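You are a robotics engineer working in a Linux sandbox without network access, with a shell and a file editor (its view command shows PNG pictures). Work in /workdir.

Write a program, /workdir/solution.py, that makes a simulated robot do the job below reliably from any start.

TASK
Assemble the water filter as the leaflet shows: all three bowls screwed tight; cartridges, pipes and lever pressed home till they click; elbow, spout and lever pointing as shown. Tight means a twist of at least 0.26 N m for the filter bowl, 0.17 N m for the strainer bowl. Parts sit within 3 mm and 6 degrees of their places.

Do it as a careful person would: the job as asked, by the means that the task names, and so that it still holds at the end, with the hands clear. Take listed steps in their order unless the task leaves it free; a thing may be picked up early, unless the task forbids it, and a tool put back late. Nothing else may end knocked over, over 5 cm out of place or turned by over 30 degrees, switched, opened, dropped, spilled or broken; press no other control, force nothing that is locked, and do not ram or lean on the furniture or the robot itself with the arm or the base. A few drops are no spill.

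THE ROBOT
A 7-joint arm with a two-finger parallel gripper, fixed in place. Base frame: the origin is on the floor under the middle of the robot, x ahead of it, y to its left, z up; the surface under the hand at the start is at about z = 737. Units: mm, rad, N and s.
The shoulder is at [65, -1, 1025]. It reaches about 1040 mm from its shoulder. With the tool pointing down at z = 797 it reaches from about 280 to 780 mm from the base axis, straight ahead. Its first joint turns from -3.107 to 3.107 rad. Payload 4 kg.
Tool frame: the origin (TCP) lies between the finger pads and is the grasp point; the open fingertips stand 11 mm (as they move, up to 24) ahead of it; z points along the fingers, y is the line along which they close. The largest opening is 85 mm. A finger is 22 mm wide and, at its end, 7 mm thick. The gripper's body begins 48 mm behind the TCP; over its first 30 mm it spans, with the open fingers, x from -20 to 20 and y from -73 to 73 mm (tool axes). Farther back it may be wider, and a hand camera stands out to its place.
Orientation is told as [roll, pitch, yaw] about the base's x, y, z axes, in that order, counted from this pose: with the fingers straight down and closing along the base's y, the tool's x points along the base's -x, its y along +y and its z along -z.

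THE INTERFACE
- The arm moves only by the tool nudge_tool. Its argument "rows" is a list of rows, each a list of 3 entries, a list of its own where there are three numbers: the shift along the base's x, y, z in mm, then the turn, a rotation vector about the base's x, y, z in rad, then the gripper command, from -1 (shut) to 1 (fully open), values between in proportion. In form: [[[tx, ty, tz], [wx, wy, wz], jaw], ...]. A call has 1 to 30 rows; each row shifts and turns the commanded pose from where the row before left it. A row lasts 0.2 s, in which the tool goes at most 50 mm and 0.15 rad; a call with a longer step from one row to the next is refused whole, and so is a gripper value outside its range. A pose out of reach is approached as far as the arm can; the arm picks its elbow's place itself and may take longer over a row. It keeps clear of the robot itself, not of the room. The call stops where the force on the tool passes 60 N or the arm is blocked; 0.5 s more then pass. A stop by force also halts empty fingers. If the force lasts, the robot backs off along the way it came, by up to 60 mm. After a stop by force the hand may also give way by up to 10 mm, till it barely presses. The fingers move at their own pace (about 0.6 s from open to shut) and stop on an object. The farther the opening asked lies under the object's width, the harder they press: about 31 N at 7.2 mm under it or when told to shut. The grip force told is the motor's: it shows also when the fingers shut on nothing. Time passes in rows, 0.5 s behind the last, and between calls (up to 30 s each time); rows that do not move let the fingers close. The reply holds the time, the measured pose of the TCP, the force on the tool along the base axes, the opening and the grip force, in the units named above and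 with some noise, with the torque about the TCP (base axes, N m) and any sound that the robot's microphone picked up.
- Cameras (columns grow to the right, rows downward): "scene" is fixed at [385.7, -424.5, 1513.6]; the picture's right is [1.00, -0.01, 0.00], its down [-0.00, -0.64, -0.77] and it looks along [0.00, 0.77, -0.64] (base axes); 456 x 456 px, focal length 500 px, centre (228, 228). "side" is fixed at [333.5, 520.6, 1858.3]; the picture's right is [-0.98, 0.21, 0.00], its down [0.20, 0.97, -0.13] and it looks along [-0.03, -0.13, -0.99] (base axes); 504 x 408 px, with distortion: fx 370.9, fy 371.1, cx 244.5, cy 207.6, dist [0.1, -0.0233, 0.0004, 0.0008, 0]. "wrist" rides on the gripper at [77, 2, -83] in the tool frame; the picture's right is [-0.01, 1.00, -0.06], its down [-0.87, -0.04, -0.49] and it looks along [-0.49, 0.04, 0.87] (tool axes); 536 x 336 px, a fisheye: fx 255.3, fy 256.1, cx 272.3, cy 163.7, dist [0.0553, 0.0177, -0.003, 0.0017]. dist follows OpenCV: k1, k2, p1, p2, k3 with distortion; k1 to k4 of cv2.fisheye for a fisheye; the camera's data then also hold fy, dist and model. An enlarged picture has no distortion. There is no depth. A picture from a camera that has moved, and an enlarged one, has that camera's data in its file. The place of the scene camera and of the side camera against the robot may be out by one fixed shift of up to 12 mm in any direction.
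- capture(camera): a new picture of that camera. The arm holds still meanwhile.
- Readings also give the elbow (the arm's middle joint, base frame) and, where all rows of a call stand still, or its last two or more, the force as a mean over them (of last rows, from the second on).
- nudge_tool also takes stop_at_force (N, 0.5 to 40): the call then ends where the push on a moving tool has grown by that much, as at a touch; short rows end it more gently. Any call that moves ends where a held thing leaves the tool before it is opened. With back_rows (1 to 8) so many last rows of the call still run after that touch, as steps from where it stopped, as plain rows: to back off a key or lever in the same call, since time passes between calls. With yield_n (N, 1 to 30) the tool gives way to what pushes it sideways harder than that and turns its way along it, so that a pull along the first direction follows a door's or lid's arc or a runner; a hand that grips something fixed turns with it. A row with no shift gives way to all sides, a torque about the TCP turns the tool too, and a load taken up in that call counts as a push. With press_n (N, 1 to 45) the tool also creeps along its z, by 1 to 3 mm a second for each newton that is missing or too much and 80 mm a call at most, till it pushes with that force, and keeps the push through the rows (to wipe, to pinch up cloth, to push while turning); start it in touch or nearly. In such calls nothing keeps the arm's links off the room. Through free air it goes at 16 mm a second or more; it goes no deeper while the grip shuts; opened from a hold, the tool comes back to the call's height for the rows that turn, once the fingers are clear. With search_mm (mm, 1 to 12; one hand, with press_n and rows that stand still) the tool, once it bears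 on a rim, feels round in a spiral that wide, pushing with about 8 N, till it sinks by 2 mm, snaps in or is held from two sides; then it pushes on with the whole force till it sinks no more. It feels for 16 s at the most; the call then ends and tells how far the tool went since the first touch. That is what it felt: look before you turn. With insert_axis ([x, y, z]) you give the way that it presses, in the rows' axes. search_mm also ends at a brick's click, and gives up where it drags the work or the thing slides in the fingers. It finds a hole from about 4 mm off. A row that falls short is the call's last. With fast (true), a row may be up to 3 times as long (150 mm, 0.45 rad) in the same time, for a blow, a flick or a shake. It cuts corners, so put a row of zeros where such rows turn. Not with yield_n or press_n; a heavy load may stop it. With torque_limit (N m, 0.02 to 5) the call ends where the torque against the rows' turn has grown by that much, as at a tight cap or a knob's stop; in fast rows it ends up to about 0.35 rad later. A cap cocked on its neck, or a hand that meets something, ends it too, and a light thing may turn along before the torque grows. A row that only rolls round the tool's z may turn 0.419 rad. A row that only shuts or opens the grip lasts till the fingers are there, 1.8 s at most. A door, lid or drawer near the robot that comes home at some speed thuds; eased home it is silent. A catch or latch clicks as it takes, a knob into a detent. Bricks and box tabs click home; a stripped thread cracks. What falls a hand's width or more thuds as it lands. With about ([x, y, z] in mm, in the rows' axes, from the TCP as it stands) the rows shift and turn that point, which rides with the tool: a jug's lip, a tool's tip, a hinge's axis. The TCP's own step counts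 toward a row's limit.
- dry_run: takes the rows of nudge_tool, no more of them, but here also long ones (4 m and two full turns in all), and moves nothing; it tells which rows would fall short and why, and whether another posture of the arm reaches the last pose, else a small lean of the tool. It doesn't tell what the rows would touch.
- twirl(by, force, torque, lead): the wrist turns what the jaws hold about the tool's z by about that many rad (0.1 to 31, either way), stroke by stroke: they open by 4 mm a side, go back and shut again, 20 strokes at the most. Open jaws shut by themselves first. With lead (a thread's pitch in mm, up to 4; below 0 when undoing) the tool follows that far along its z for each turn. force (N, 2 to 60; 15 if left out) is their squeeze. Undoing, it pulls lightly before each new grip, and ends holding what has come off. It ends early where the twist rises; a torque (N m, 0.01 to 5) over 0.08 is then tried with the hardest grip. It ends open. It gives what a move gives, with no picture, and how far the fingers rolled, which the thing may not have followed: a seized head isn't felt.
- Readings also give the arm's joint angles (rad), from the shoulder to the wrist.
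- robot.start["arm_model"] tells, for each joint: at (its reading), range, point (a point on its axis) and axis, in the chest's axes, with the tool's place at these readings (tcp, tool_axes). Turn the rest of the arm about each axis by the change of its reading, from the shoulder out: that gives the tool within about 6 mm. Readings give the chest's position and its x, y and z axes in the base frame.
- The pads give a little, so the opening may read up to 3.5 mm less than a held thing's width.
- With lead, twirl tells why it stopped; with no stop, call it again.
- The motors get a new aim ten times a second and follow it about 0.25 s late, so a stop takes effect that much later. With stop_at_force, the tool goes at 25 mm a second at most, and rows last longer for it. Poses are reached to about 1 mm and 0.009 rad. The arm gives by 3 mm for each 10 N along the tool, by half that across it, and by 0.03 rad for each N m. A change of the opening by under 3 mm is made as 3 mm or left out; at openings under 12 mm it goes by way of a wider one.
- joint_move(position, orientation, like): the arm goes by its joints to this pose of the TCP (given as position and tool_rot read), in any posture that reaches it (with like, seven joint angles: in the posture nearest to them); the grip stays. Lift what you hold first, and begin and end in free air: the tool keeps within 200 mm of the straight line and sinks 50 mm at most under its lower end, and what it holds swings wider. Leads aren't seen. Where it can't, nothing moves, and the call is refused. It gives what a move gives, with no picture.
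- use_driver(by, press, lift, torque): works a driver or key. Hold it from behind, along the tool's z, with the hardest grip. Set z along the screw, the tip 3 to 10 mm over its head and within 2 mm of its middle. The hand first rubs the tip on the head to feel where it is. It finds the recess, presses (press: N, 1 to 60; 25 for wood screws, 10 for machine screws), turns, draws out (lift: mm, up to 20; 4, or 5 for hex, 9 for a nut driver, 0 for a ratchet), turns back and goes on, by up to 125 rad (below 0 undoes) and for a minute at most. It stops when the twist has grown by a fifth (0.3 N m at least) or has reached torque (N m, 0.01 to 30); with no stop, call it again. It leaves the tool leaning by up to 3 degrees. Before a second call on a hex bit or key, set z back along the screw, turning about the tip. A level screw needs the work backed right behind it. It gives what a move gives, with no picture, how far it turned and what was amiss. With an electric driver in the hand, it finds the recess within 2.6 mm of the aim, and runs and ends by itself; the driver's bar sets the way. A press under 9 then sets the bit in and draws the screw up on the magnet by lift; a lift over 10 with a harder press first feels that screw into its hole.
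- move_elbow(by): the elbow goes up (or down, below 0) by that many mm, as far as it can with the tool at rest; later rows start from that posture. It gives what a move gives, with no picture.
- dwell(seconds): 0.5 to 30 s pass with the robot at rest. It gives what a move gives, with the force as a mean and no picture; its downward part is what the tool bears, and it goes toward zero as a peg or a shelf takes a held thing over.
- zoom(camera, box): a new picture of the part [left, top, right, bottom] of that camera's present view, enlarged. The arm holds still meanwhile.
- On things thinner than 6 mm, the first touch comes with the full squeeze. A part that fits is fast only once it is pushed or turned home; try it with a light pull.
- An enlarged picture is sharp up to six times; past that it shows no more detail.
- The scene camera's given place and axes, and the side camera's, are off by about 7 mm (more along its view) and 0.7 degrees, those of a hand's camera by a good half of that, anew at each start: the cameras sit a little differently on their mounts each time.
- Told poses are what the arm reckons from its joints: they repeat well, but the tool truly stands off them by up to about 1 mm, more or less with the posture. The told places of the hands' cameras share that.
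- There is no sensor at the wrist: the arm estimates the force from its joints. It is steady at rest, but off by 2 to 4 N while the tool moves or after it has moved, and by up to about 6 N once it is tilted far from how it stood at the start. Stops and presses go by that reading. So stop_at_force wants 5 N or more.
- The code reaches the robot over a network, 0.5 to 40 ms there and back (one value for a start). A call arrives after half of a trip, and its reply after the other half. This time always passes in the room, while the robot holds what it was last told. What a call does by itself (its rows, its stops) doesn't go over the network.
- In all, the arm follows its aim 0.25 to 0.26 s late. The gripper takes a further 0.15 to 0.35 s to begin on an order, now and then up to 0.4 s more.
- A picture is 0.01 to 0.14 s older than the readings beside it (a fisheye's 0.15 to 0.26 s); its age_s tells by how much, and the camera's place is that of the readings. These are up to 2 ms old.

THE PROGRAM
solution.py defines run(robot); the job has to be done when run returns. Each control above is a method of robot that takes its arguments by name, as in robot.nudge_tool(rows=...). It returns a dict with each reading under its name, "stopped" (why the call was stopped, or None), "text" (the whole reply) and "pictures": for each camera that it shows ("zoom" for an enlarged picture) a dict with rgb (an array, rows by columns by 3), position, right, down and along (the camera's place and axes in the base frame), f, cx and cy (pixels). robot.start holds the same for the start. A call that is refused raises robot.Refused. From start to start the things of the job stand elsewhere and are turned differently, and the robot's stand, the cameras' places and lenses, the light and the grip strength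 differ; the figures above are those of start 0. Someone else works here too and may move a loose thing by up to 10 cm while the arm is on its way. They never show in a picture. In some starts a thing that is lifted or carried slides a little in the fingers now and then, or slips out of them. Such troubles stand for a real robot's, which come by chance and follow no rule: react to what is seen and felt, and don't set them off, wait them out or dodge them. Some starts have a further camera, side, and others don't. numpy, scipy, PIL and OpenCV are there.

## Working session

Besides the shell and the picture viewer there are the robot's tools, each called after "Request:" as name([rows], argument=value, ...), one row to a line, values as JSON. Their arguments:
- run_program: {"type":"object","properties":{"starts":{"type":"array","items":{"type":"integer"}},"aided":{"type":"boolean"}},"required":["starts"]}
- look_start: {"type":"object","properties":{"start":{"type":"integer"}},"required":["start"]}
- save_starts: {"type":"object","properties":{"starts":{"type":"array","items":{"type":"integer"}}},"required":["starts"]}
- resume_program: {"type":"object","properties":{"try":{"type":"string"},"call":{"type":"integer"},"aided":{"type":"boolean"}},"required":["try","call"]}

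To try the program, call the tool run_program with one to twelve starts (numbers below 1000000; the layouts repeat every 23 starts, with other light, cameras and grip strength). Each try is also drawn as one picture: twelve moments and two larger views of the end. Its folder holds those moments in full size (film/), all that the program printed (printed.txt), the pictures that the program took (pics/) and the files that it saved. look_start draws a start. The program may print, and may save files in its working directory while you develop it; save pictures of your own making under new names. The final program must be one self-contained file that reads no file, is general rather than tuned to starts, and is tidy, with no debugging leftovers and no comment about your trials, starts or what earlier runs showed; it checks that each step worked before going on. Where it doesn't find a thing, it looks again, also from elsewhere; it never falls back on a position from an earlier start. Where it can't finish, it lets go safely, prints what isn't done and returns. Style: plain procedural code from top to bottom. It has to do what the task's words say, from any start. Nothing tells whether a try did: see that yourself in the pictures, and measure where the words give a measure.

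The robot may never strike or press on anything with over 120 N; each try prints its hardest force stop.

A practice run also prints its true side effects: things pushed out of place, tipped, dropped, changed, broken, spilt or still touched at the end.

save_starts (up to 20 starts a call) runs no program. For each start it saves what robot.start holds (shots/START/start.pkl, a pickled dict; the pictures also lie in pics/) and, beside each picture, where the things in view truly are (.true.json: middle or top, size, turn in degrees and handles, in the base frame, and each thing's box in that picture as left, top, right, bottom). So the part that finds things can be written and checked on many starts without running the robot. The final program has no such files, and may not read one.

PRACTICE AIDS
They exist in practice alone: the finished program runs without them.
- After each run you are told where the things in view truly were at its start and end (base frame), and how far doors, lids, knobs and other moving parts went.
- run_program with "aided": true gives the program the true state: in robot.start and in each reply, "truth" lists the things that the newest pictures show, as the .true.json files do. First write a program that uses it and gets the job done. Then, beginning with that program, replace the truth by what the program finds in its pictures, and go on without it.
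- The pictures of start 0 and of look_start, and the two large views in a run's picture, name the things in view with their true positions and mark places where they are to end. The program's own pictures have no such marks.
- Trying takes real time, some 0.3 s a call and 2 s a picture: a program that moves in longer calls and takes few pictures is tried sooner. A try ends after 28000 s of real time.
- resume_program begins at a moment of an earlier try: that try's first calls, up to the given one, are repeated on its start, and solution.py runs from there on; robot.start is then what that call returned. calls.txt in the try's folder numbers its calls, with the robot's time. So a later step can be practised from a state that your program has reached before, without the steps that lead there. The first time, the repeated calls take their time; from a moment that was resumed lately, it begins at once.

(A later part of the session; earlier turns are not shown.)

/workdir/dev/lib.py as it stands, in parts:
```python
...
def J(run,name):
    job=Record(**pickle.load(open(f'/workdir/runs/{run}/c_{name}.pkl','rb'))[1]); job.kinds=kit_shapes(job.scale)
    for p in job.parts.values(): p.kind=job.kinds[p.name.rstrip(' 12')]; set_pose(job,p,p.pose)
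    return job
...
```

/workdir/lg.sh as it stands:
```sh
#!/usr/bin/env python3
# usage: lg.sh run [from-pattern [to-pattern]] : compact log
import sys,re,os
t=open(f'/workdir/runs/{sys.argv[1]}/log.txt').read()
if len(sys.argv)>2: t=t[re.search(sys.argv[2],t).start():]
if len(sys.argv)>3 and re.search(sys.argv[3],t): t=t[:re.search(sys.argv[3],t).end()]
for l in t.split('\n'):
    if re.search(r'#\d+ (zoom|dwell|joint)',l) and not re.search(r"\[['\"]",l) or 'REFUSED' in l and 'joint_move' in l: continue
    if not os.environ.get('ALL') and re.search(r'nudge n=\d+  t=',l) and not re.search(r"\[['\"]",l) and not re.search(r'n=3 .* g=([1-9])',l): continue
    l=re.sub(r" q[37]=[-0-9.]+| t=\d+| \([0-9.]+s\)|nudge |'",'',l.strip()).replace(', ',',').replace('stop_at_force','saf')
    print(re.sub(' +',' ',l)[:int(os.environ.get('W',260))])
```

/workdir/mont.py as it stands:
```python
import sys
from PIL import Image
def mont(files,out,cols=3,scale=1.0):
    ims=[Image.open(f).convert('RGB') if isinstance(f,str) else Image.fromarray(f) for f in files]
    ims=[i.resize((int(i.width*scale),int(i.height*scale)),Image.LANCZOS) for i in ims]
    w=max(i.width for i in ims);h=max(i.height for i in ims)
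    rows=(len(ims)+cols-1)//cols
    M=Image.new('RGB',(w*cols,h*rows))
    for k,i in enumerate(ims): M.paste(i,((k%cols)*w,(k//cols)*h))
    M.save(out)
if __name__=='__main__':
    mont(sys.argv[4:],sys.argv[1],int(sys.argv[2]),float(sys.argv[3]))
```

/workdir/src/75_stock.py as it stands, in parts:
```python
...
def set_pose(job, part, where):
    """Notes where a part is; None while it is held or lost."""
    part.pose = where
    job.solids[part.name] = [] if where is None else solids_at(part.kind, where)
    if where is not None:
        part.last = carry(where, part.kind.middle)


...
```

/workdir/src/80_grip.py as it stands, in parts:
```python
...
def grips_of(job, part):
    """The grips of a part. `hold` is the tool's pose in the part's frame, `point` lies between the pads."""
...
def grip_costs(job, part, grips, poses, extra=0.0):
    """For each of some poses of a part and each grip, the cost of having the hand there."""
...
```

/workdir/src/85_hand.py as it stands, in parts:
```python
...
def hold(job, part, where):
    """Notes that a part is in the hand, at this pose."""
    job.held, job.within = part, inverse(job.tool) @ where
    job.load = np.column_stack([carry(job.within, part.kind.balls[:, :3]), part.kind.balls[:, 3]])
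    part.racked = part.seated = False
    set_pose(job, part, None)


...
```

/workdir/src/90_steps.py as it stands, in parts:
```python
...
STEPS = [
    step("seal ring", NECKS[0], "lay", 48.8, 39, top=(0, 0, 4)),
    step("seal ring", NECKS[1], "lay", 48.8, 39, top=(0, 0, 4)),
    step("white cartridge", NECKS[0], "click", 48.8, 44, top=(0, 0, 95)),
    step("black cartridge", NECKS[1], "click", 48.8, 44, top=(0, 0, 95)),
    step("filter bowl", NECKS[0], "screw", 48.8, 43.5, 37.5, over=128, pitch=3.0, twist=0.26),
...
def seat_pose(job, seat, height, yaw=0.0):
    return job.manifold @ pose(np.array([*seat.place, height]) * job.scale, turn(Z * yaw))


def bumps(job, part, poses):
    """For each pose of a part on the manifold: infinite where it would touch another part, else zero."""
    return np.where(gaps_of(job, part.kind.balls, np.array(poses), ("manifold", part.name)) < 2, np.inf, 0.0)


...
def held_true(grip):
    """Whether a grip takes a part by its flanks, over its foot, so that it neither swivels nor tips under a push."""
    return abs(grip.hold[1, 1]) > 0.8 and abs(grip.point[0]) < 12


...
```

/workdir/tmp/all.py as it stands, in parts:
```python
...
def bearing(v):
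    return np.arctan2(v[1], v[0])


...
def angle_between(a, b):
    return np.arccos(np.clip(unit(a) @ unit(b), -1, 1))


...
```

View /workdir/tmp/a.png

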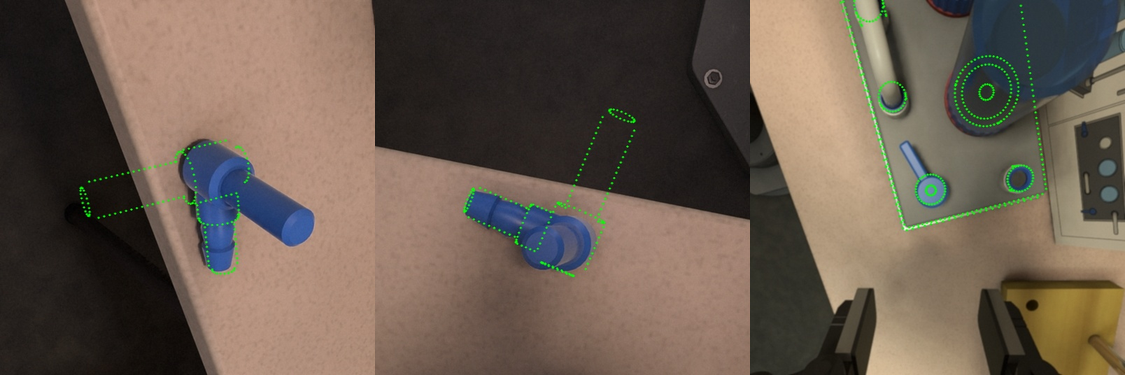

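```bash
cd /workdir && cat > dev/t_lever.py <<'E'
exec(open('/workdir/dev/lib.py').read())
job=J('018_start11','10'); part=job.parts['tap lever']; seat=STEPS[10]
grips=grips_of(job,part); true=np.array([held_true(g) for g in grips]); print(len(grips),true.sum())
for yaw in range(-195,-30,15):
    w=seat_pose(job,seat,43,np.radians(yaw)); set_pose(job,part,w)
    c=grip_costs(job,part,grips,[w])[0]; ok=np.isfinite(c)
    print(yaw,ok.sum(),(ok&true).sum(),c.min().round(1),bumps(job,part,[w]),[(int(np.degrees(angle_between(grips[k].hold[:3,2],-Z))),int(np.degrees(bearing(grips[k].hold[:3,1])))) for k in np.argsort(c)[:5] if ok[k]])
E
OMP_NUM_THREADS=1 python dev/t_lever.py; sed -n '/^def follow/,$p' src/20_arm.py
```

```text
628 416
-195 94 80 0.0 [0.] [(14, 90), (29, 90), (14, -90), (14, 104), (14, 75)]
-180 98 70 0.0 [0.] [(14, 90), (0, -90), (29, 90), (14, 75), (14, 104)]
-165 80 56 0.1 [0.] [(14, 90), (29, 90), (14, 75), (14, 90), (0, -104)]
-150 68 42 0.2 [0.] [(14, 75), (29, 75), (14, 61), (14, 75), (29, 75)]
-135 50 28 0.3 [0.] [(14, 61), (29, 61), (14, 61), (29, 61), (29, 75)]
-120 56 33 0.4 [0.] [(0, 118), (14, 0), (0, 118), (29, 0), (45, 0)]
-105 64 39 0.3 [0.] [(0, 104), (0, 104), (14, -61), (14, 104), (45, -75)]
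-90 66 48 0.1 [0.] [(0, 90), (0, 90), (14, -61), (14, -75), (45, -75)]
-75 75 63 0.2 [0.] [(14, -75), (14, -90), (45, -90), (29, -75), (29, 104)]
-60 74 64 0.0 [0.] [(14, -90), (29, -90), (29, 90), (14, -75), (14, -90)]
-45 72 62 0.0 [0.] [(14, -90), (29, -90), (29, 90), (14, -75), (14, -104)]
def follow(job, way, still=0, **options):
    """Leads the tool through a list of poses, then rests for some rows. False if it was stopped."""
    way = list(way) + [way[-1]] * still
    for first in range(0, len(way), 28):
        rows, last = [], job.aim
        for aim in way[first:first + 28]:
            for step in straight_way(last, aim, 49.0, 0.148):
                shift, vector = difference(last, step)
                rows.append([shift.round(3).tolist(), vector.round(5).tolist(), job.jaw])
                last = step
        if note(job, job.robot.nudge_tool(rows=rows[:30], **options), last)["stopped"]:
            return False
    return True


def glide(job, target, step=25.0, still=0, **options):
    return follow(job, straight_way(job.tool, target, step), still, **options)


def joint_way(start, end):
    return np.linspace(start, end, int(np.abs((end - start) / [0.02, 0.02, 0.05, 0.025, 0.04, 0.04, 0.08]).max()) + 2)


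def stations(job, joints, scattered):
    """Joint angles above some given ones and nearer to the robot, by which a way may lead."""
    tool = tool_at(job.arm, joints[None])[0]
    inward = -unit((tool[:3, 3] - job.arm.points[0]) * [1, 1, 0])
    poses = [shifted(tool, Z * up + inward * back) for up, back in ((50, 0), (120, 0), (60, 90), (160, 110))]
    for up in np.linspace(10, 220, scattered):
        shift, vector = job.chance.normal(size=(2, 3)) * (up + 30)
        poses.append(shifted(turned_about(tool, tool[:3, 3], vector / 900), Z * up + shift / 7 + inward * up / 5))
    for reach, height in ((450, 260), (400, 420)):
        place = job.arm.points[0] * [1, 1, 0] - inward * reach + Z * (job.level + height)
        poses.append(pose(place, frame(-Z, tool[:3, 0])))
    nodes = joints_for(job.arm, np.array(poses))[0]
    nodes[:-2] = joints + wrap(nodes[:-2] - joints)
    nodes = np.vstack([nodes, joints - np.outer([0.15, 0.35], np.eye(7)[1])])
    nodes[:, [3, 5]] = np.maximum(nodes[:, [3, 5]], 0.28)
    return np.clip(nodes, job.arm.range[:, 0] + 0.07, job.arm.range[:, 1] - 0.07)


def plan_way(job, target):
    """The joint angles at the corners of a clear way to a tool pose, or None. A narrow way is the second choice."""
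    (end,), (slack,) = joints_for(job.arm, target[None])
    if slack < 0 or travel_gaps(job, end[None])[0] < -2:
        return None
    for scattered, least in ((0, ROOM / 2), (40, 4.0)):
        nodes = np.vstack([job.joints, end, stations(job, job.joints, scattered), stations(job, end, scattered)])
        room = np.minimum(travel_gaps(job, nodes) - 2, ROOM)
        kept = (room >= least) | (np.arange(len(nodes)) < 2)
        way = shortest_way(job, nodes[kept], room[kept], least / 25)
        if way is not None:
            return way
    return None


def shortest_way(job, nodes, room, widening):
    """The nodes of the shortest way from the first to the second, with at least each node's room round it."""
    cost = np.abs((nodes[:, None] - nodes) * [1, 1, 0.4, 0.8, 0.5, 0.5, 0.3]).max(-1) + 0.05 + (ROOM - room) / ROOM
    clear = set()
    for _ in range(400):
        before = dijkstra(cost, indices=0, return_predecessors=True)[1]
        if before[1] < 0:
            break
        legs, node = [], 1
        while node:
            legs.insert(0, (before[node], node))
            node = before[node]
        if clear.issuperset(legs):
            return nodes[[b for _, b in legs]]
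        a, b = next(leg for leg in legs if leg not in clear)
        way = joint_way(nodes[a], nodes[b])
        grown = widening * np.arange(len(way))
        if (travel_gaps(job, way) < np.minimum(np.minimum(room[a] + grown, room[b] + grown[::-1]), ROOM)).any():
            cost[a, b] = cost[b, a] = np.inf
        else:
            clear.add((a, b))
    return None


def swing_to(job, joints):
    """Goes straight to some joint angles: by the joints, or where that is refused, piece by piece by rows."""
    tool = tool_at(job.arm, joints[None])[0]
    angles = Rotation.from_matrix(tool[:3, :3] @ FINGERS_DOWN).as_euler("xyz")
    way = tool_at(job.arm, joint_way(job.joints, joints))[:0:-2][::-1]
    for piece in np.array_split(way, min(len(way), 4)):
        try:
            note(job, job.robot.joint_move(position=tool[:3, 3].tolist(), orientation=angles.tolist(),
                                           like=joints.tolist()), tool)
            break
        except job.robot.Refused:
            if not follow(job, piece):
                break
    shift, vector = difference(job.tool, tool)
    return not job.reply["stopped"] and np.linalg.norm(shift) < 12 and np.linalg.norm(vector) < 0.06


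def travel(job, target):
    """Takes the hand and its load to a pose through free air. False if it doesn't get there."""
    way = plan_way(job, target)
    if way is None and travel_gaps(job, job.joints[None])[0] < ROOM:
        glide(job, shifted(job.aim, Z * 45), stop_at_force=9)
        way = plan_way(job, target)
    return way is not None and all(swing_to(job, joints) for joints in way)


def rest(job, seconds=0.5):
    note(job, job.robot.dwell(seconds=seconds), job.aim)
```

```bash
cd /workdir && cat dev/odd.py; for s in 4 23 24 30 8 9; do N=14 python dev/odd.py 018_start$s | cut -c1-230; done
```

```text
import re,sys,glob
# prints the unusual events of runs
for d in sorted(sum((glob.glob(f'/workdir/runs/{a}*') for a in sys.argv[1:]),[]),key=lambda s:(s.split('_')[0],int(s.split('start')[1]))):
    t=open(d+'/log.txt').read(); out=[]; k='-'
    for l in t.split('\n'):
        l=re.sub(' +',' ',l.strip()).replace(', ',',')
        m=re.match(r'== checkpoint (\d+)',l)
        if m: k=m[1]
        m=re.match(r'fit (see_in_hand|track_manifold) (v\[.*?\]) q=(\S+) d=\[(.*?)\] rot=\[(.*?)\]',l)
        if m:
            dd=[abs(float(x)) for x in m[4].split()]; r=[abs(float(x)) for x in m[5].split(',')]
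            if max(dd)>2.2 or max(r)>(.05 if m[1][0]=='s' else .015) or float(m[3])<.5: out.append(f'{k}: '+l[4:])
        if re.match(r'> .* (False|None) ',l) and not re.match(r'> (grasp|push_from_above|point_and_press)',l) or re.match(r'STEP .*False',l): out.append(f'{k}: '+l[2:90])
        if re.match(r'> push_from_above',l): out.append(f'{k}: '+l[2:90])
        m=re.search(r'(#\d+).*(heard: [^\'"]*)',l)
        if m and m[2]!='heard: snap': out.append(f'{k}: {m[1]} {m[2]}')
        m=re.search(r'(#\d+) (\w+).*?(stopped[^;"\']*)',l)
        if m and 'as much as was asked' not in m[3] and 'torque' not in m[3]: out.append(f'{k}: {m[1]} {m[2]} {m[3][:130]}')
        m=re.match(r'TRUE (.*?) \[.*foot (\S+) tilt (\d+) yaw (\S+)',l)
        if m and (int(m[3])>2 or re.search('elbow|lever|spout',m[1]) and abs((int(m[4])+180)%360-180)>2): out.append(f'{k}: '+l)
    print('==',d.split('/')[-1],'steps ok',len(re.findall(r'STEP .* True',t)),re.findall(r'real \d+',t)[-1:]); print('   '+' | '.join(out[:int(__import__('os').environ.get('N',14))]))
== 018_start4 steps ok 12 ['real 3027']
   6: see_in_hand v[385,386] q=0.84 d=[-0.6 0.9 -2.8] rot=[-0.01,-0.0,0.0] | 7: lay_down None @429 | 7: track_manifold v[472] q=0.87 d=[-3. -1.6 0. ] rot=[0.0,0.0,0.02] | 9: see_in_hand v[605,606] q=0.39 d=[ 0.5 -0.5 0.2] rot=[-0.
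== 018_start23 steps ok 12 ['real 2790']
   5: lay_down None @314 | 7: reach_for strainer bowl None @446 | 9: see_in_hand v[605,606] q=0.74 d=[-0.5 -0.2 0.3] rot=[0.03,-0.01,0.15] | 10: #696 nudge stopped in row 2: it sank and bears again,or is held from two sides | 11: 
== 018_start24 steps ok 12 ['real 2919']
   3: reach_for black cartridge None @185 | 7: #444 heard: thud | 7: #444 nudge stopped in row 13: the held thing left the tool | 7: travel False @444 | 7: see_in_hand False @445 | 7: give_up_for_lost None @446 | 7: hover None @44
== 018_start30 steps ok 12 ['real 2826']
   1: push_from_above seal ring 2 False @135
== 018_start8 steps ok 12 ['real 2953']
   1: push_from_above seal ring 2 False @141 | 3: see_in_hand v[213,214] q=0.90 d=[0.4 2.8 0.6] rot=[0.06,-0.01,0.0] | 5: track_manifold v[335,336] q=0.82 d=[ 2.3 -0.1 0. ] rot=[0.0,-0.0,0.0] | 5: #344 nudge stopped in row 2: it s
== 018_start9 steps ok 12 ['real 3168']
   3: #184 heard: thud | 3: #184 joint stopped: the held thing left the tool | 3: travel False @184 | 3: see_in_hand False @185 | 3: give_up_for_lost None @186 | 3: hover None @186 | 3: put_on_seat False @186 | 9: #593 heard: thud
```

```bash
cd /workdir && sed -i "s/(grasp|push_from_above|point_and_press)/(grasp|push_from_above|point_and_press|travel|see_in_hand|hover)/; s/and 'torque' not in m\[3\]/and 'torque' not in m[3] and 'left the' not in m[3]/" dev/odd.py; for s in 4 23 24 8 9; do N=24 python dev/odd.py 018_start$s | cut -c1-1500; done; grep -H -B3 'left the tool' runs/01[78]*/log.txt | sed -E 's/ F=.* w=/ w=/; s/q3=.*q7=\S+//; s/runs.|.log.txt//g' | cut -c1-170
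```

```text
== 018_start4 steps ok 12 ['real 3027']
   6: see_in_hand v[385,386] q=0.84 d=[-0.6 0.9 -2.8] rot=[-0.01,-0.0,0.0] | 7: lay_down None @429 | 7: track_manifold v[472] q=0.87 d=[-3. -1.6 0. ] rot=[0.0,0.0,0.02] | 9: see_in_hand v[605,606] q=0.39 d=[ 0.5 -0.5 0.2] rot=[-0.0,-0.0,0.0] | 9: lay_down None @610 | 9: #625 nudge stopped in row 1: the force on the tool passed its limit at 65 N (the readings are from after the stop) | 9: see_in_hand v[648,649] q=0.79 d=[ 0.5 -1.1 -0. ] rot=[-0.01,-0.01,0.16] | 9: track_manifold v[654,655] q=0.77 d=[-0.4 -2.4 0. ] rot=[0.0,0.0,0.0] | 11: see_in_hand v[750,751] q=0.75 d=[-0.9 1.3 -2.4] rot=[0.0,-0.0,0.01]
== 018_start23 steps ok 12 ['real 2790']
   5: lay_down None @314 | 7: reach_for strainer bowl None @446 | 9: see_in_hand v[605,606] q=0.74 d=[-0.5 -0.2 0.3] rot=[0.03,-0.01,0.15] | 10: #696 nudge stopped in row 2: it sank and bears again,or is held from two sides | 11: see_in_hand v[739,740] q=0.71 d=[-1.5 -0.8 1.7] rot=[-0.01,-0.01,0.06]
== 018_start24 steps ok 12 ['real 2919']
   3: reach_for black cartridge None @185 | 7: #444 heard: thud | 7: give_up_for_lost None @446 | 7: put_on_seat False @446 | 7: lay_down None @490 | 8: see_in_hand v[600,601] q=0.93 d=[-0.4 0.1 6. ] rot=[-0.0,0.01,-0.01] | 9: see_in_hand v[644,645] q=0.73 d=[-0. 0. -1.2] rot=[-0.16,-0.01,0.0] | 9: lay_down None @653 | 9: see_in_hand v[696,697] q=0.76 d=[0.4 0.5 0.4] rot=[0.0,-0.01,0.16] | 9: #717 nudge stopped in row 2: it sank and bears again,or is held from two sides | 9: see_in_hand v[720,721] q=0.42 d=[-0.1 0.2 0.1] rot=[0.0,-0.0,0.01] | 9: see_in_hand v[720,721] q=0.46 d=[1.4 0.3 0.2] rot=[-0.0,-0.07,0.0] | 10: see_in_hand v[809,810] q=0.76 d=[ 0.9 -0.6 0.1] rot=[-0.01,0.0,0.1] | 10: TRUE tap lever [127.2 -46.5 49.8] foot 39.2 tilt 0 yaw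 3
== 018_start8 steps ok 12 ['real 2953']
   1: push_from_above seal ring 2 False @141 | 3: see_in_hand v[213,214] q=0.90 d=[0.4 2.8 0.6] rot=[0.06,-0.01,0.0] | 5: track_manifold v[335,336] q=0.82 d=[ 2.3 -0.1 0. ] rot=[0.0,-0.0,0.0] | 5: #344 nudge stopped in row 2: it sank and bears again,or is held from two sides | 5: track_manifold v[355] q=0.77 d=[-2.4 -0. -0. ] rot=[0.0,0.0,0.0] | 7: see_in_hand v[450,451] q=0.74 d=[ 0.8 -0.9 0.5] rot=[-0.04,-0.06,-0.0] | 9: see_in_hand v[589,590] q=0.74 d=[-2.3 -0.3 -1.9] rot=[-0.24,0.03,0.02] | 9: see_in_hand v[594,595] q=0.65 d=[ 0. 0.1 -1. ] rot=[-0.08,-0.0,0.0] | 9: lay_down None @599 | 9: see_in_hand v[619,620] q=0.76 d=[ 0.5 -0.4 -0.6] rot=[-0.0,0.0,0.17] | 10: see_in_hand v[696,697] q=0.49 d=[-0.5 -0.4 0.6] rot=[0.01,-0.01,0.02] | 10: see_in_hand v[696,697] q=0.76 d=[ 0.6 -1.8 0.3] rot=[0.01,-0.01,0.15] | 11: track_manifold v[777] q=0.72 d=[-0.9 -0.3 0. ] rot=[-0.0,0.0,0.02]
== 018_start9 steps ok 12 ['real 3168']
   3: #184 heard: thud | 3: give_up_for_lost None @186 | 3: put_on_seat False @186 | 9: #593 heard: thud | 9: give_up_for_lost None @595 | 9: lay_down None @595 | 9: see_in_hand v[619,620] q=0.74 d=[ 0.3 -0.7 -1.3] rot=[-0.11,0.12,-0.01] | 9: see_in_hand v[623,624] q=0.67 d=[-0.4 0.1 -1.3] rot=[-0.11,0.12,-0.01] | 9: see_in_hand v[628,629] q=0.76 d=[-0. -0.2 1.2] rot=[-0.14,-0.09,0.02] | 9: lay_down None @637 | 9: see_in_hand v[657,658] q=0.78 d=[-0.4 0.9 0.9] rot=[-0.12,-0.03,-0.01] | 9: put_on_seat False foot [-0.1 0.3 68.2] @664 | 9: see_in_hand v[669,670] q=0.65 d=[ 0.3 -0. -0.7] rot=[0.12,-0.01,0.01] | 9: lay_down None @674 | 10: press False @761 | 10: press False @783 | 10: TRUE tap lever [126.5 -45.3 49.6] foot 38.5 tilt 0 yaw 3 | 11: see_in_hand v[841,842] q=0.74 d=[-0.5 0.2 4.3] rot=[-0.01,-0.0,-0.01] |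 11: track_manifold v[843,844] q=0.66 d=[-0.6 2.7 -0. ] rot=[0.0,-0.0,0.0]
018_start10-   #217 joint n=0 dq=0.01 dp=[ 0.4 -0.1  0.6] t=459 p=[412.6, 288.2, 847.0] w=46.7 g=0.0   (3.7s)
018_start10-   #218 nudge n=4 {'stop_at_force': 9} t=461 p=[412.5, 288.0, 815.9] w=46.7 g=0.1   (0.9s)
018_start10-   #219 nudge n=22 {'stop_at_force': 14} t=468 p=[412.6, 290.2, 798.7] w=47.7 g=4.8   (10.3s)
018_start10:   #220 nudge n=5  t=469 p=[411.2, 287.7, 833.5] w=46.1 g=0.0  ['stopped in row 4: the held thing left the tool; the commanded pose is now the measured one'] 
--
018_start24-   #442 nudge n=7  t=939 p=[501.5, 82.2, 818.2] w=37.4 g=37.7   (1.4s)
018_start24-   #443 joint n=0 dq=0.02 dp=[0.3 0.  0.4] t=945 p=[501.4, 82.4, 938.0] w=37.4 g=37.9   (3.8s)
018_start24-   REFUSED joint_move it found no way there; nothing moved
018_start24:   #444 nudge n=13  t=948 p=[477.5, 166.2, 945.8] w=0.0 g=30.8  ['heard: thud', 'stopped in row 13: the held thing left the tool; the commanded pose is now th
--
018_start26-   #165 zoom 
018_start26-  fit reach_for v[165] q=0.84 d=[ 0.5 -0.1 -0. ] rot=[-0.0, -0.0, 0.0]
018_start26-   #166 nudge n=6 {'stop_at_force': 9} t=349 p=[559.1, 295.8, 807.9] w=77.5 g=0.0   (1.5s)
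018_start26:   #167 nudge n=3  t=351 p=[559.0, 295.9, 807.6] w=56.5 g=0.3  ['stopped in row 3: the held thing left the tool; the commanded pose is now the measured one'] 
--
018_start28-   #312 nudge n=6 {'stop_at_force': 9} t=626 p=[357.2, 464.1, 777.1] w=70.4 g=0.1   (1.5s)
018_start28-   #313 nudge n=3  t=627 p=[357.1, 463.9, 777.1] w=54.7 g=68.0   (1.4s)
018_start28-   #314 nudge n=7  t=629 p=[357.4, 463.9, 837.4] w=54.7 g=68.6   (1.8s)
018_start28:   #315 joint n=0 dq=0.09 dp=[ 18.5  26.3 -15.3] t=632 p=[327.7, 414.0, 882.4] w=7.6 g=2.6  ['stopped: the held thing left the tool; the commanded pose is now
--
018_start28-   REFUSED joint_move it found no way there; nothing moved
018_start28-   #611 nudge n=12  t=1259 p=[457.4, 41.9, 874.5] w=46.8 g=67.9   (2.5s)
018_start28-   REFUSED joint_move it found no way there; nothing moved
018_start28:   #612 nudge n=12  t=1260 p=[410.4, 103.9, 864.5] w=0.0 g=54.7  ['heard: thud', 'stopped in row 6: the held thing left the tool; the commanded pose is now th
--
018_start6-   #105 joint n=0 dq=0.01 dp=[ 0.1 -0.5 -0.1] t=246 p=[406.9, 405.8, 848.1] w=48.3 g=0.0   (5.3s)
018_start6-   #106 nudge n=4 {'stop_at_force': 9} t=247 p=[406.7, 406.5, 818.7] w=48.3 g=0.1   (1.1s)
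018_start6-   #107 nudge n=24 {'stop_at_force': 14} t=252 p=[405.0, 404.6, 806.8] w=49.1 g=3.5  ["stopped in row 21: the force on the tool changed by as much as was asked
018_start6:   #108 nudge n=5  t=253 p=[406.7, 406.6, 836.3] w=48.3 g=0.1  ['stopped in row 3: the held thing left the tool; the commanded pose is now the measured one'] (
--
018_start9-   #181 nudge n=5 {'stop_at_force': 9} t=366 p=[342.5, 665.2, 769.5] w=54.8 g=0.0   (1.3s)
018_start9-   #182 nudge n=3  t=367 p=[342.5, 665.2, 769.4] w=32.3 g=37.1   (1.1s)
018_start9-   #183 nudge n=6  t=369 p=[342.4, 665.6, 829.3] w=32.3 g=36.9   (1.6s)
018_start9:   #184 joint n=0 dq=0.94 dp=[  19.   424.5 -232.4] t=374 p=[459.2, 549.0, 928.4] w=0.0 g=29.5  ['heard: thud', 'stopped: the held thing left the tool; the com
--
018_start9-   #590 nudge n=6 {'stop_at_force': 9} t=1214 p=[832.3, 88.2, 771.3] w=44.9 g=0.1   (1.3s)
018_start9-   #591 nudge n=3  t=1216 p=[832.8, 87.9, 773.9] w=11.2 g=36.8   (1.1s)
018_start9-   #592 nudge n=7  t=1218 p=[831.9, 89.1, 832.3] w=11.2 g=37.2   (1.5s)
018_start9:   #593 joint n=0 dq=0.15 dp=[   4.4    0.8 -121.8] t=1223 p=[855.0, 93.9, 989.3] w=0.0 g=26.9  ['heard: thud', 'stopped: the held thing left the tool; the com
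```

```bash
cd /workdir && W=170 ./lg.sh 018_start4 'checkpoint 9' '#636' | cut -c1-170; echo ======; W=170 ./lg.sh 018_start9 'checkpoint 10' 'STEP 10' | cut -c1-150
```

```text
checkpoint 9 583 real 2687
fit inspect v[589,592] q=0.78 d=[-0. -0.7 -0.7] rot=[-0.02,-0.0,0.02]
> plan_moves inlet elbow [(6.8,tilt 70 w 11,False)] @592
fit reach_for v[597] q=0.71 d=[ 0.3 0.3 -0. ] rot=[-0.0,0.0,-0.01]
#598 n=6 {saf: 9} p=[823.9,214.9,765.0] F=[1.7,-0.6,2.5] M=[-0.15,0.39,0.39] w=33.2 g=0.0 
#599 n=3 p=[823.9,215.1,765.3] F=[1.77,0.29,1.67] M=[-0.28,0.41,0.34] w=11.2 g=91.1 
fit see_in_hand v[605,606] q=0.39 d=[ 0.5 -0.5 0.2] rot=[-0.0,-0.0,0.0]
fit see_in_hand v[605,606] q=0.79 d=[ 1.9 -2.1 -1.3] rot=[0.05,0.04,-0.0]
#607 n=2 {saf: 8} p=[289.7,449.4,771.4] F=[-0.8,1.4,-0.3] M=[-0.17,-0.09,0.35] w=11.2 g=90.5 
#608 n=5 {saf: 7} p=[290.5,449.3,765.6] F=[-1.5,1.3,-0.5] M=[-0.18,-0.07,0.25] w=11.2 g=90.7 
> lay_down None @610
fit inspect v[616,619] q=0.75 d=[-0.9 1.2 0.3] rot=[0.01,-0.0,-0.01]
> plan_moves inlet elbow [(2.0,tilt 60 w 43,True)] @619
fit reach_for v[623] q=0.70 d=[-0.5 0.2 -0. ] rot=[0.0,0.0,-0.0]
#624 n=5 {saf: 9} p=[296.5,416.4,762.9] F=[1.2,-1.0,0.1] M=[-0.01,0.17,0.11] w=65.6 g=0.1 
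#625 n=3 p=[297.0,417.3,763.2] F=[1.93,-1.54,2.33] M=[-0.03,0.23,0.2] w=31.2 g=2.1 [stops so far: 1,the hardest at 65 N,stopped in row 1: the force on the tool passed its
#626 n=3 p=[296.8,417.1,763.2] F=[0.86,0.66,0.17] M=[-0.15,0.12,0.21] w=51.1 g=0.1 [stops so far: 1,the hardest at 65 N]
#627 n=5 p=[296.8,416.0,823.4] F=[0.4,1.1,0.1] M=[0.06,0.04,0.04] w=51.1 g=0.0 [stops so far: 1,the hardest at 65 N]
> grasp inlet elbow False @627
#628 joint n=0 dq=0.01 dp=[ 0.4 -0.3 0.4] p=[341.1,401.5,1020.5] F=[0.4,-1.4,-0.4] M=[0.22,0.03,-0.09] w=51.1 g=0.2 [stops so far: 1,the hardest at 65 N]
#629 dwell n=0 {seconds: 0.5} p=[340.7,401.8,1020.4] F=[0.39,-1.1,-0.47] M=[0.17,0.07,-0.07] w=51.1 g=0.1 [stops so far: 1,the hardest at 65 N]
fit recheck inlet elbow v[630] q=0.25 d=[0.1 2. 0. ] rot=[0.0,0.0,0.08]
#631 joint n=0 dq=0.06 dp=[0.1 0.3 0.2] p=[262.3,495.9,865.0] F=[1.9,-0.9,1.0] M=[0.17,0.31,0.24] w=51.1 g=0.0 [stops so far: 1,the hardest at 65 N]
#632 dwell n=0 {seconds: 0.5} p=[262.6,495.6,865.0] F=[1.45,-0.8,1.2] M=[0.16,0.26,0.23] w=51.1 g=0.1 [stops so far: 1,the hardest at 65 N]
#634 joint n=0 dq=0.02 dp=[ 0.2 -0. 0.6] p=[342.7,474.5,851.2] F=[-0.2,0.4,0.3] M=[-0.11,-0.01,0.16] w=51.1 g=0.1 [stops so far: 1,the hardest at 65 N]
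#635 dwell n=0 {seconds: 0.5} p=[342.6,474.5,851.4] F=[-0.47,0.63,0.5] M=[-0.13,-0.06,0.17] w=51.1 g=0.0 [stops so far: 1,the hardest at 65 N]
#636
======
checkpoint 10 734 real 2889
fit inspect v[740,743] q=0.89 d=[-0.5 -0.4 0. ] rot=[-0.01,0.0,0.01]
> plan_moves tap lever [(0.2,tilt 0 w 24,True)] @743
fit reach_for v[747] q=0.87 d=[-0.1 0.3 -0. ] rot=[0.0,0.0,-0.0]
#748 n=6 {saf: 9} p=[676.1,-126.7,769.6] F=[-0.5,0.8,0.8] M=[-0.01,0.07,0.02] w=45.9 g=0.0 
#749 n=3 p=[676.1,-126.7,769.9] F=[-0.48,0.78,0.95] M=[0.0,0.08,0.03] w=23.8 g=36.9 
fit see_in_hand v[753,754] q=0.83 d=[0.1 0.2 0.2] rot=[-0.0,-0.0,0.01]
fit see_in_hand v[753,754] q=0.84 d=[0.2 0.3 0.4] rot=[0.0,-0.0,0.01]
fit track_manifold v[755,756] q=0.76 d=[ 0.2 -0.3 -0. ] rot=[0.0,0.0,0.0]
#757 n=2 {saf: 9} p=[558.9,93.6,828.0] F=[-0.7,1.1,0.0] M=[-0.15,0.07,0.04] w=23.8 g=36.6 
#758 n=1 {saf: 9} p=[558.3,94.9,822.9] F=[0.6,0.3,0.4] M=[0.1,0.17,0.06] w=23.8 g=36.8 
#759 n=11 {saf: 7} p=[558.6,94.2,811.8] F=[0.7,-0.6,-0.2] M=[0.11,0.27,0.07] w=23.8 g=36.8 
> put_on_seat True foot [-0.2 -0. 42.4] @759
#760 n=28 {saf: 40} p=[558.3,94.4,801.1] F=[-0.9,-2.0,37.2] M=[0.02,0.35,0.05] w=23.8 g=36.4 
> press False @761
fit track_manifold v[771] q=0.82 d=[-0.2 -0.1 0. ] rot=[0.0,-0.0,-0.0]
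fit examine v[766,769,770] q=0.87 d=[-0.2 0.2 1.2] rot=[-0.0,0.0,-0.02]
> examine tap lever True off [0. 0.] foot 40.2 tilt 0.1 yaw -91.5 @771
fit reach_for v[775] q=0.89 d=[ 0.1 0.3 -0. ] rot=[0.0,-0.0,0.0]
#776 n=5 {saf: 9} p=[558.6,94.2,809.5] F=[-1.1,-0.4,0.3] M=[0.13,0.11,0.03] w=46.5 g=0.0 
#777 n=3 p=[558.6,94.3,809.7] F=[-1.12,-0.4,0.3] M=[0.13,0.11,0.04] w=23.8 g=37.0 
#778 n=2 {torque_limit: 0.6} p=[558.7,94.2,812.8] F=[0.0,1.0,-1.5] M=[0.07,0.26,0.02] w=23.8 g=36.7 
fit see_in_hand v[780,781] q=0.83 d=[-0.2 -0.4 0.6] rot=[0.0,-0.0,0.0]
fit see_in_hand v[780,781] q=0.83 d=[-0.2 -0.4 0.7] rot=[0.01,-0.0,0.0]
#782 n=28 {saf: 40} p=[558.3,94.3,801.2] F=[-2.8,-0.6,35.0] M=[0.11,0.14,0.09] w=23.8 g=37.0 
> press False @783
> point_and_press tap lever False @785
fit track_manifold v[793] q=0.85 d=[-0.1 0. 0. ] rot=[0.0,-0.0,-0.0]
fit examine v[788,791,792] q=0.88 d=[-0.6 0.6 1.4] rot=[-0.0,0.0,-0.08]
> examine tap lever True off [0.2 0. ] foot 40.4 tilt 0.2 yaw -94.8 @793
fit reach_for v[797] q=0.79 d=[ 0. -0.6 -0. ] rot=[-0.0,0.0,0.01]
#798 n=5 {saf: 9} p=[557.6,89.3,809.4] F=[-0.9,0.8,-0.4] M=[-0.17,0.0,-0.01] w=46.5 g=0.0 
#799 n=3 p=[557.5,89.3,809.4] F=[-0.7,0.47,-0.59] M=[-0.02,0.15,0.0] w=23.8 g=36.9 
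#800 n=2 {torque_limit: 0.6} p=[557.8,89.4,811.5] F=[-1.1,-2.0,-2.0] M=[0.3,0.19,0.08] w=23.8 g=36.5 
fit see_in_hand v[802,803] q=0.66 d=[ 0.1 -0.2 -0.5] rot=[-0.0,0.0,0.03]
fit see_in_hand v[802,803] q=0.67 d=[ 0.2 0.1 -0.7] rot=[0.0,-0.0,0.03]
#804 n=1 {torque_limit: 0.6} p=[557.9,89.3,812.6] F=[-1.0,-0.8,-1.8] M=[0.14,0.09,-0.05] w=23.8 g=36.1 
fit see_in_hand v[806,807] q=0.67 d=[ 0.2 0.1 -0. ] rot=[-0.0,0.0,0.01]
fit see_in_hand v[806,807] q=0.67 d=[ 0.2 0.2 -0.1] rot=[0.0,-0.0,0.01]
#808 n=28 {saf: 40} p=[557.3,89.7,801.5] F=[-1.3,-1.1,37.5] M=[0.18,0.42,0.1] w=23.8 g=36.6 [heard: snap]
> press True @809
> point_and_press tap lever True @811
fit track_manifold v[820] q=0.80 d=[ 0.1 -0.4 0. ] rot=[0.0,-0.0,0.0]
fit examine v[814,818,819] q=0.87 d=[ 0.6 -0.2 -0.3] rot=[-0.01,-0.0,0.04]
> examine tap lever True off [0.1 0.1] foot 38.6 tilt 0.5 yaw -87.1 @820
STEP 10
```

```bash
cd /workdir && sed -n '/^def finger_balls\|^def fingertip/,/^def follow/p' src/20_arm.py; sed -n '/^def snap(/,$p' src/30_camera.py; grep -A16 '^def overview' src/50_room.py
```

```text
def fingertip(opening):
    """How far the fingertips stand ahead of the TCP at an opening."""
    return np.sqrt(57.5 ** 2 - (opening / 2 - 5.7) ** 2) - 33.0


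def finger_balls(opening):
    """Balls (x, y, z, radius) that cover the two fingertips, in the tool frame."""
    tip, half = fingertip(opening), opening / 2
    profile = [(0, 0), (7, 0), (0, 9), (10, 9), (0, 18), (13, 18), (0, 28), (14, 28), (0, 38), (16, 38)]
    return np.array([[x, side * (half + out), tip - back, 0.0]
                     for side in (-1, 1) for x in (-11, 0, 11) for out, back in profile])


def hand_balls(job, opening):
    """Balls that cover the hand behind its fingertips, with its camera and the wrist."""
    tip, half = fingertip(opening), opening / 2
    outer = np.linspace((half + 25.5, tip - 51), (55.5 + opening / 12, -63.5 - opening * 0.28), 6)
    inner = [*np.linspace((half + 7.5, tip - 44.5), (13, -77), 5), (5, -66), (30, -80), (46, -84)]
    balls = [[x, side * y, z, 7] for side in (-1, 1) for links, wide in ((outer, 7), (inner, 13))
             for y, z in links for x in (-wide, 0, wide)]
    balls += [[0, 0, z, 42] for z in range(-110, -290, -25)] + [[0, 0, -310, 65]]
    balls += [[-46, y, z, 16] for y in (-9, 9) for z in (-82, -98, -114)]
    balls += [[64, y, -155, 26] for y in (-30, 0, 30)]
    balls += [[*carry(job.mount, -12 * Z), 25], [55, 0, -112, 20]]
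    return np.array(balls, float)


# ---------------------------------------------------------------- moving the arm

def gaps_of(job, balls, tools, ignore=()):
    """For each tool pose, the least gap between the balls and the room; wide gaps aren't told apart."""
    middle = balls[:, :3].mean(0)
    reach = (np.linalg.norm(balls[:, :3] - middle, axis=1) + balls[:, 3]).max()
    points, middles = carry(tools, balls[:, :3]), carry(tools, [middle])[:, 0]
    gaps = np.full(len(tools), 2 * ROOM)
    for name, solids in job.solids.items():
        for solid in [] if name in ignore else solids:
            near = distance_to(solid, middles) - reach < gaps
            if near.any():
                gaps[near] = np.minimum(gaps[near], (distance_to(solid, points[near]) - balls[:, 3]).min(1))
    return gaps


def forearm_gaps(job, joints):
    link = chain(job.arm.axes, job.arm.points, joints[:, :4])[3]
    balls = np.column_stack([np.linspace(job.arm.points[3], job.arm.wrist, 6), np.full(6, 60.0)])
    return gaps_of(job, balls, link)


def travel_gaps(job, joints):
    balls = np.vstack([finger_balls(job.opening), hand_balls(job, job.opening), job.load])
    return np.minimum(gaps_of(job, balls, tool_at(job.arm, joints)), forearm_gaps(job, joints))


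def note(job, reply, aim=None):
    """Keeps the readings of a reply, and the commanded pose, from which the next rows count."""
    job.reply = reply
    job.tool = pose(reply["position"], Rotation.from_euler("xyz", reply["tool_rot"]).as_matrix() @ FINGERS_DOWN)
    job.opening = float(np.clip(reply["width"], 0, FULL_OPENING))
    job.force = np.array(reply.get("mean force", reply["wrist_force"]))
    job.joints = np.array(reply["joint angles"])
    job.clicks += sum(line.startswith("heard") and "snap" in line for line in reply["text"].splitlines())
    job.aim = job.tool
    if aim is not None and not reply["stopped"]:
        shift, vector = difference(job.tool, aim)
        if np.linalg.norm(shift) < 2:
            job.aim = pose(job.tool[:3, 3] + 0.7 * shift, turn(0.7 * vector) @ job.tool[:3, :3])
    return reply


def follow(job, way, still=0, **options):
def snap(job, point, radius):
    """The hand camera's view of a ball round a point, from where the hand is."""
    lens, ray = job.lenses["wrist"], carry(inverse(job.tool @ job.mount), point)
    return enlarge(job, "wrist", fisheye_pixel(lens, ray), lens["f"] * np.arctan2(radius, np.linalg.norm(ray)))


def snap_from_afar(job, point, radius):
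    """The scene camera's view of a ball round a point."""
    lens = job.lenses["scene"]
    ray = carry(inverse(camera_pose(lens) @ job.corrections["scene"]), point)
    return enlarge(job, "scene", [lens["cx"], lens["cy"]] + lens["f"] * ray[:2] / ray[2], lens["f"] * radius / ray[2])


def second_view(job, point, radius):
    """A list with the scene camera's view of a point, or an empty one if that camera couldn't be aligned."""
    return [snap_from_afar(job, point, radius)] if job.scene_aligned else []


def project(view, points):
    local = (np.asarray(points) - view.pose[:3, 3]) @ view.pose[:3, :3]
    return view.centre + view.f * local[..., :2] / np.maximum(local[..., 2:], 1.0)


def rays(view, pixels):
    flat = (np.asarray(pixels, float) - view.centre) / view.f
    return unit(np.concatenate([flat, np.ones_like(flat[..., :1])], -1) @ view.pose[:3, :3].T)


def on_level(view, pixels, level):
    ray = rays(view, pixels)
    return view.pose[:3, 3] + ray * (level - view.pose[2, 3]) / np.minimum(ray[..., 2:], -0.05)


def look_at(job, point, radius, distance, toward=Z, spin=None, screens=()):
    """Takes the camera to see a point, from as near to the direction `toward` as it can."""
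    sight = frame([-0.24, 0, 0.97], X)
    leans = [(0.0, 0.0)] + [(lean, k * np.pi / 4) for lean in (0.2, 0.4, 0.65) for k in range(8)]
    poses, costs = [], []
    for lean, side in leans:
        back = frame(toward, X) @ turn(heading(side) * lean) @ Z
        hidden = blocked(screens, point + back * distance, point + ring_points(radius / 2, 0, 12)).mean()
        for extra in (0, 50, 120):
            for roll in np.arange(12) * np.pi / 6 if spin is None else spin + np.array([0, -0.3, 0.3]):
                axes = frame(-back, heading(roll)) @ sight.T
                poses.append(pose(point + back * (distance + extra) - axes @ job.mount[:3, 3], axes))
                costs.append(lean * 4 + extra / 60 + hidden * 6)
    poses = np.array(poses)
    joints, slack = joints_for(job.arm, poses)
    costs = costs + np.abs(joints - job.joints).max(1) * 0.4 + np.maximum(0.6 - slack, 0) * 3
    usable = np.flatnonzero(slack > 0.1)
    usable = usable[travel_gaps(job, joints[usable]) > 25] if len(usable) else usable
    for k in usable[np.argsort(costs[usable])][:4]:
        if travel(job, poses[k]):
            rest(job)
            return snap(job, point, radius)
    return None


def begin(robot):
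    """Everything that the program knows, as it stands at the start."""
    job = Record(robot=robot, arm=read_arm(robot.start), lenses=robot.start["pictures"], scene_aligned=False,
                 corrections={"wrist": np.eye(4), "scene": np.eye(4)}, jaw=1.0, clicks=0, held=None,
                 load=np.zeros((0, 4)), solids={}, level=737.0, scale=1.0, parts={}, chance=np.random.default_rng(0))
    note(job, robot.start)
    job.mount = inverse(job.tool) @ camera_pose(job.lenses["wrist"])
    rest(job)
    return job


def overview(job, lean=0.0):
    """Pictures that cover the worktop."""
    places = [(-340, 330), (-340, 100), (0, 40), (340, 100), (340, 330)]
    views = [look_at(job, on_worktop(job, *place), 215, 400, Z - lean * job.worktop[:3, 1]) for place in places]
    return [view for view in views if view]


def learn_room(job):
    """Measures the manifold, the worktop and the leaflet. Gives pictures of the worktop, or None."""
    glide(job, shifted(job.tool, Z * max(job.level + 350 - job.tool[2, 3], 1)), stop_at_force=20)
    job.solids["unseen"] = [box(np.eye(4), (-2000, -2000, 0), (2000, 2000, job.level + 290))]
    if not find_manifold(job):
        return None
    face_worktop(job)
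    set_leaflet(job, job.worktop @ pose(80 * Y, turn(X * (np.pi / 2 - LEAFLET_LEAN))), 440, 20)
    job.solids["unseen"] = [box(job.worktop, (-2000, -2000, -100), (2000, 2000, 60))] + [
        box(job.worktop @ pose(X * side * 700), (-490, -200, 0), (490, 400, 175)) for side in (-1, 1)]
```

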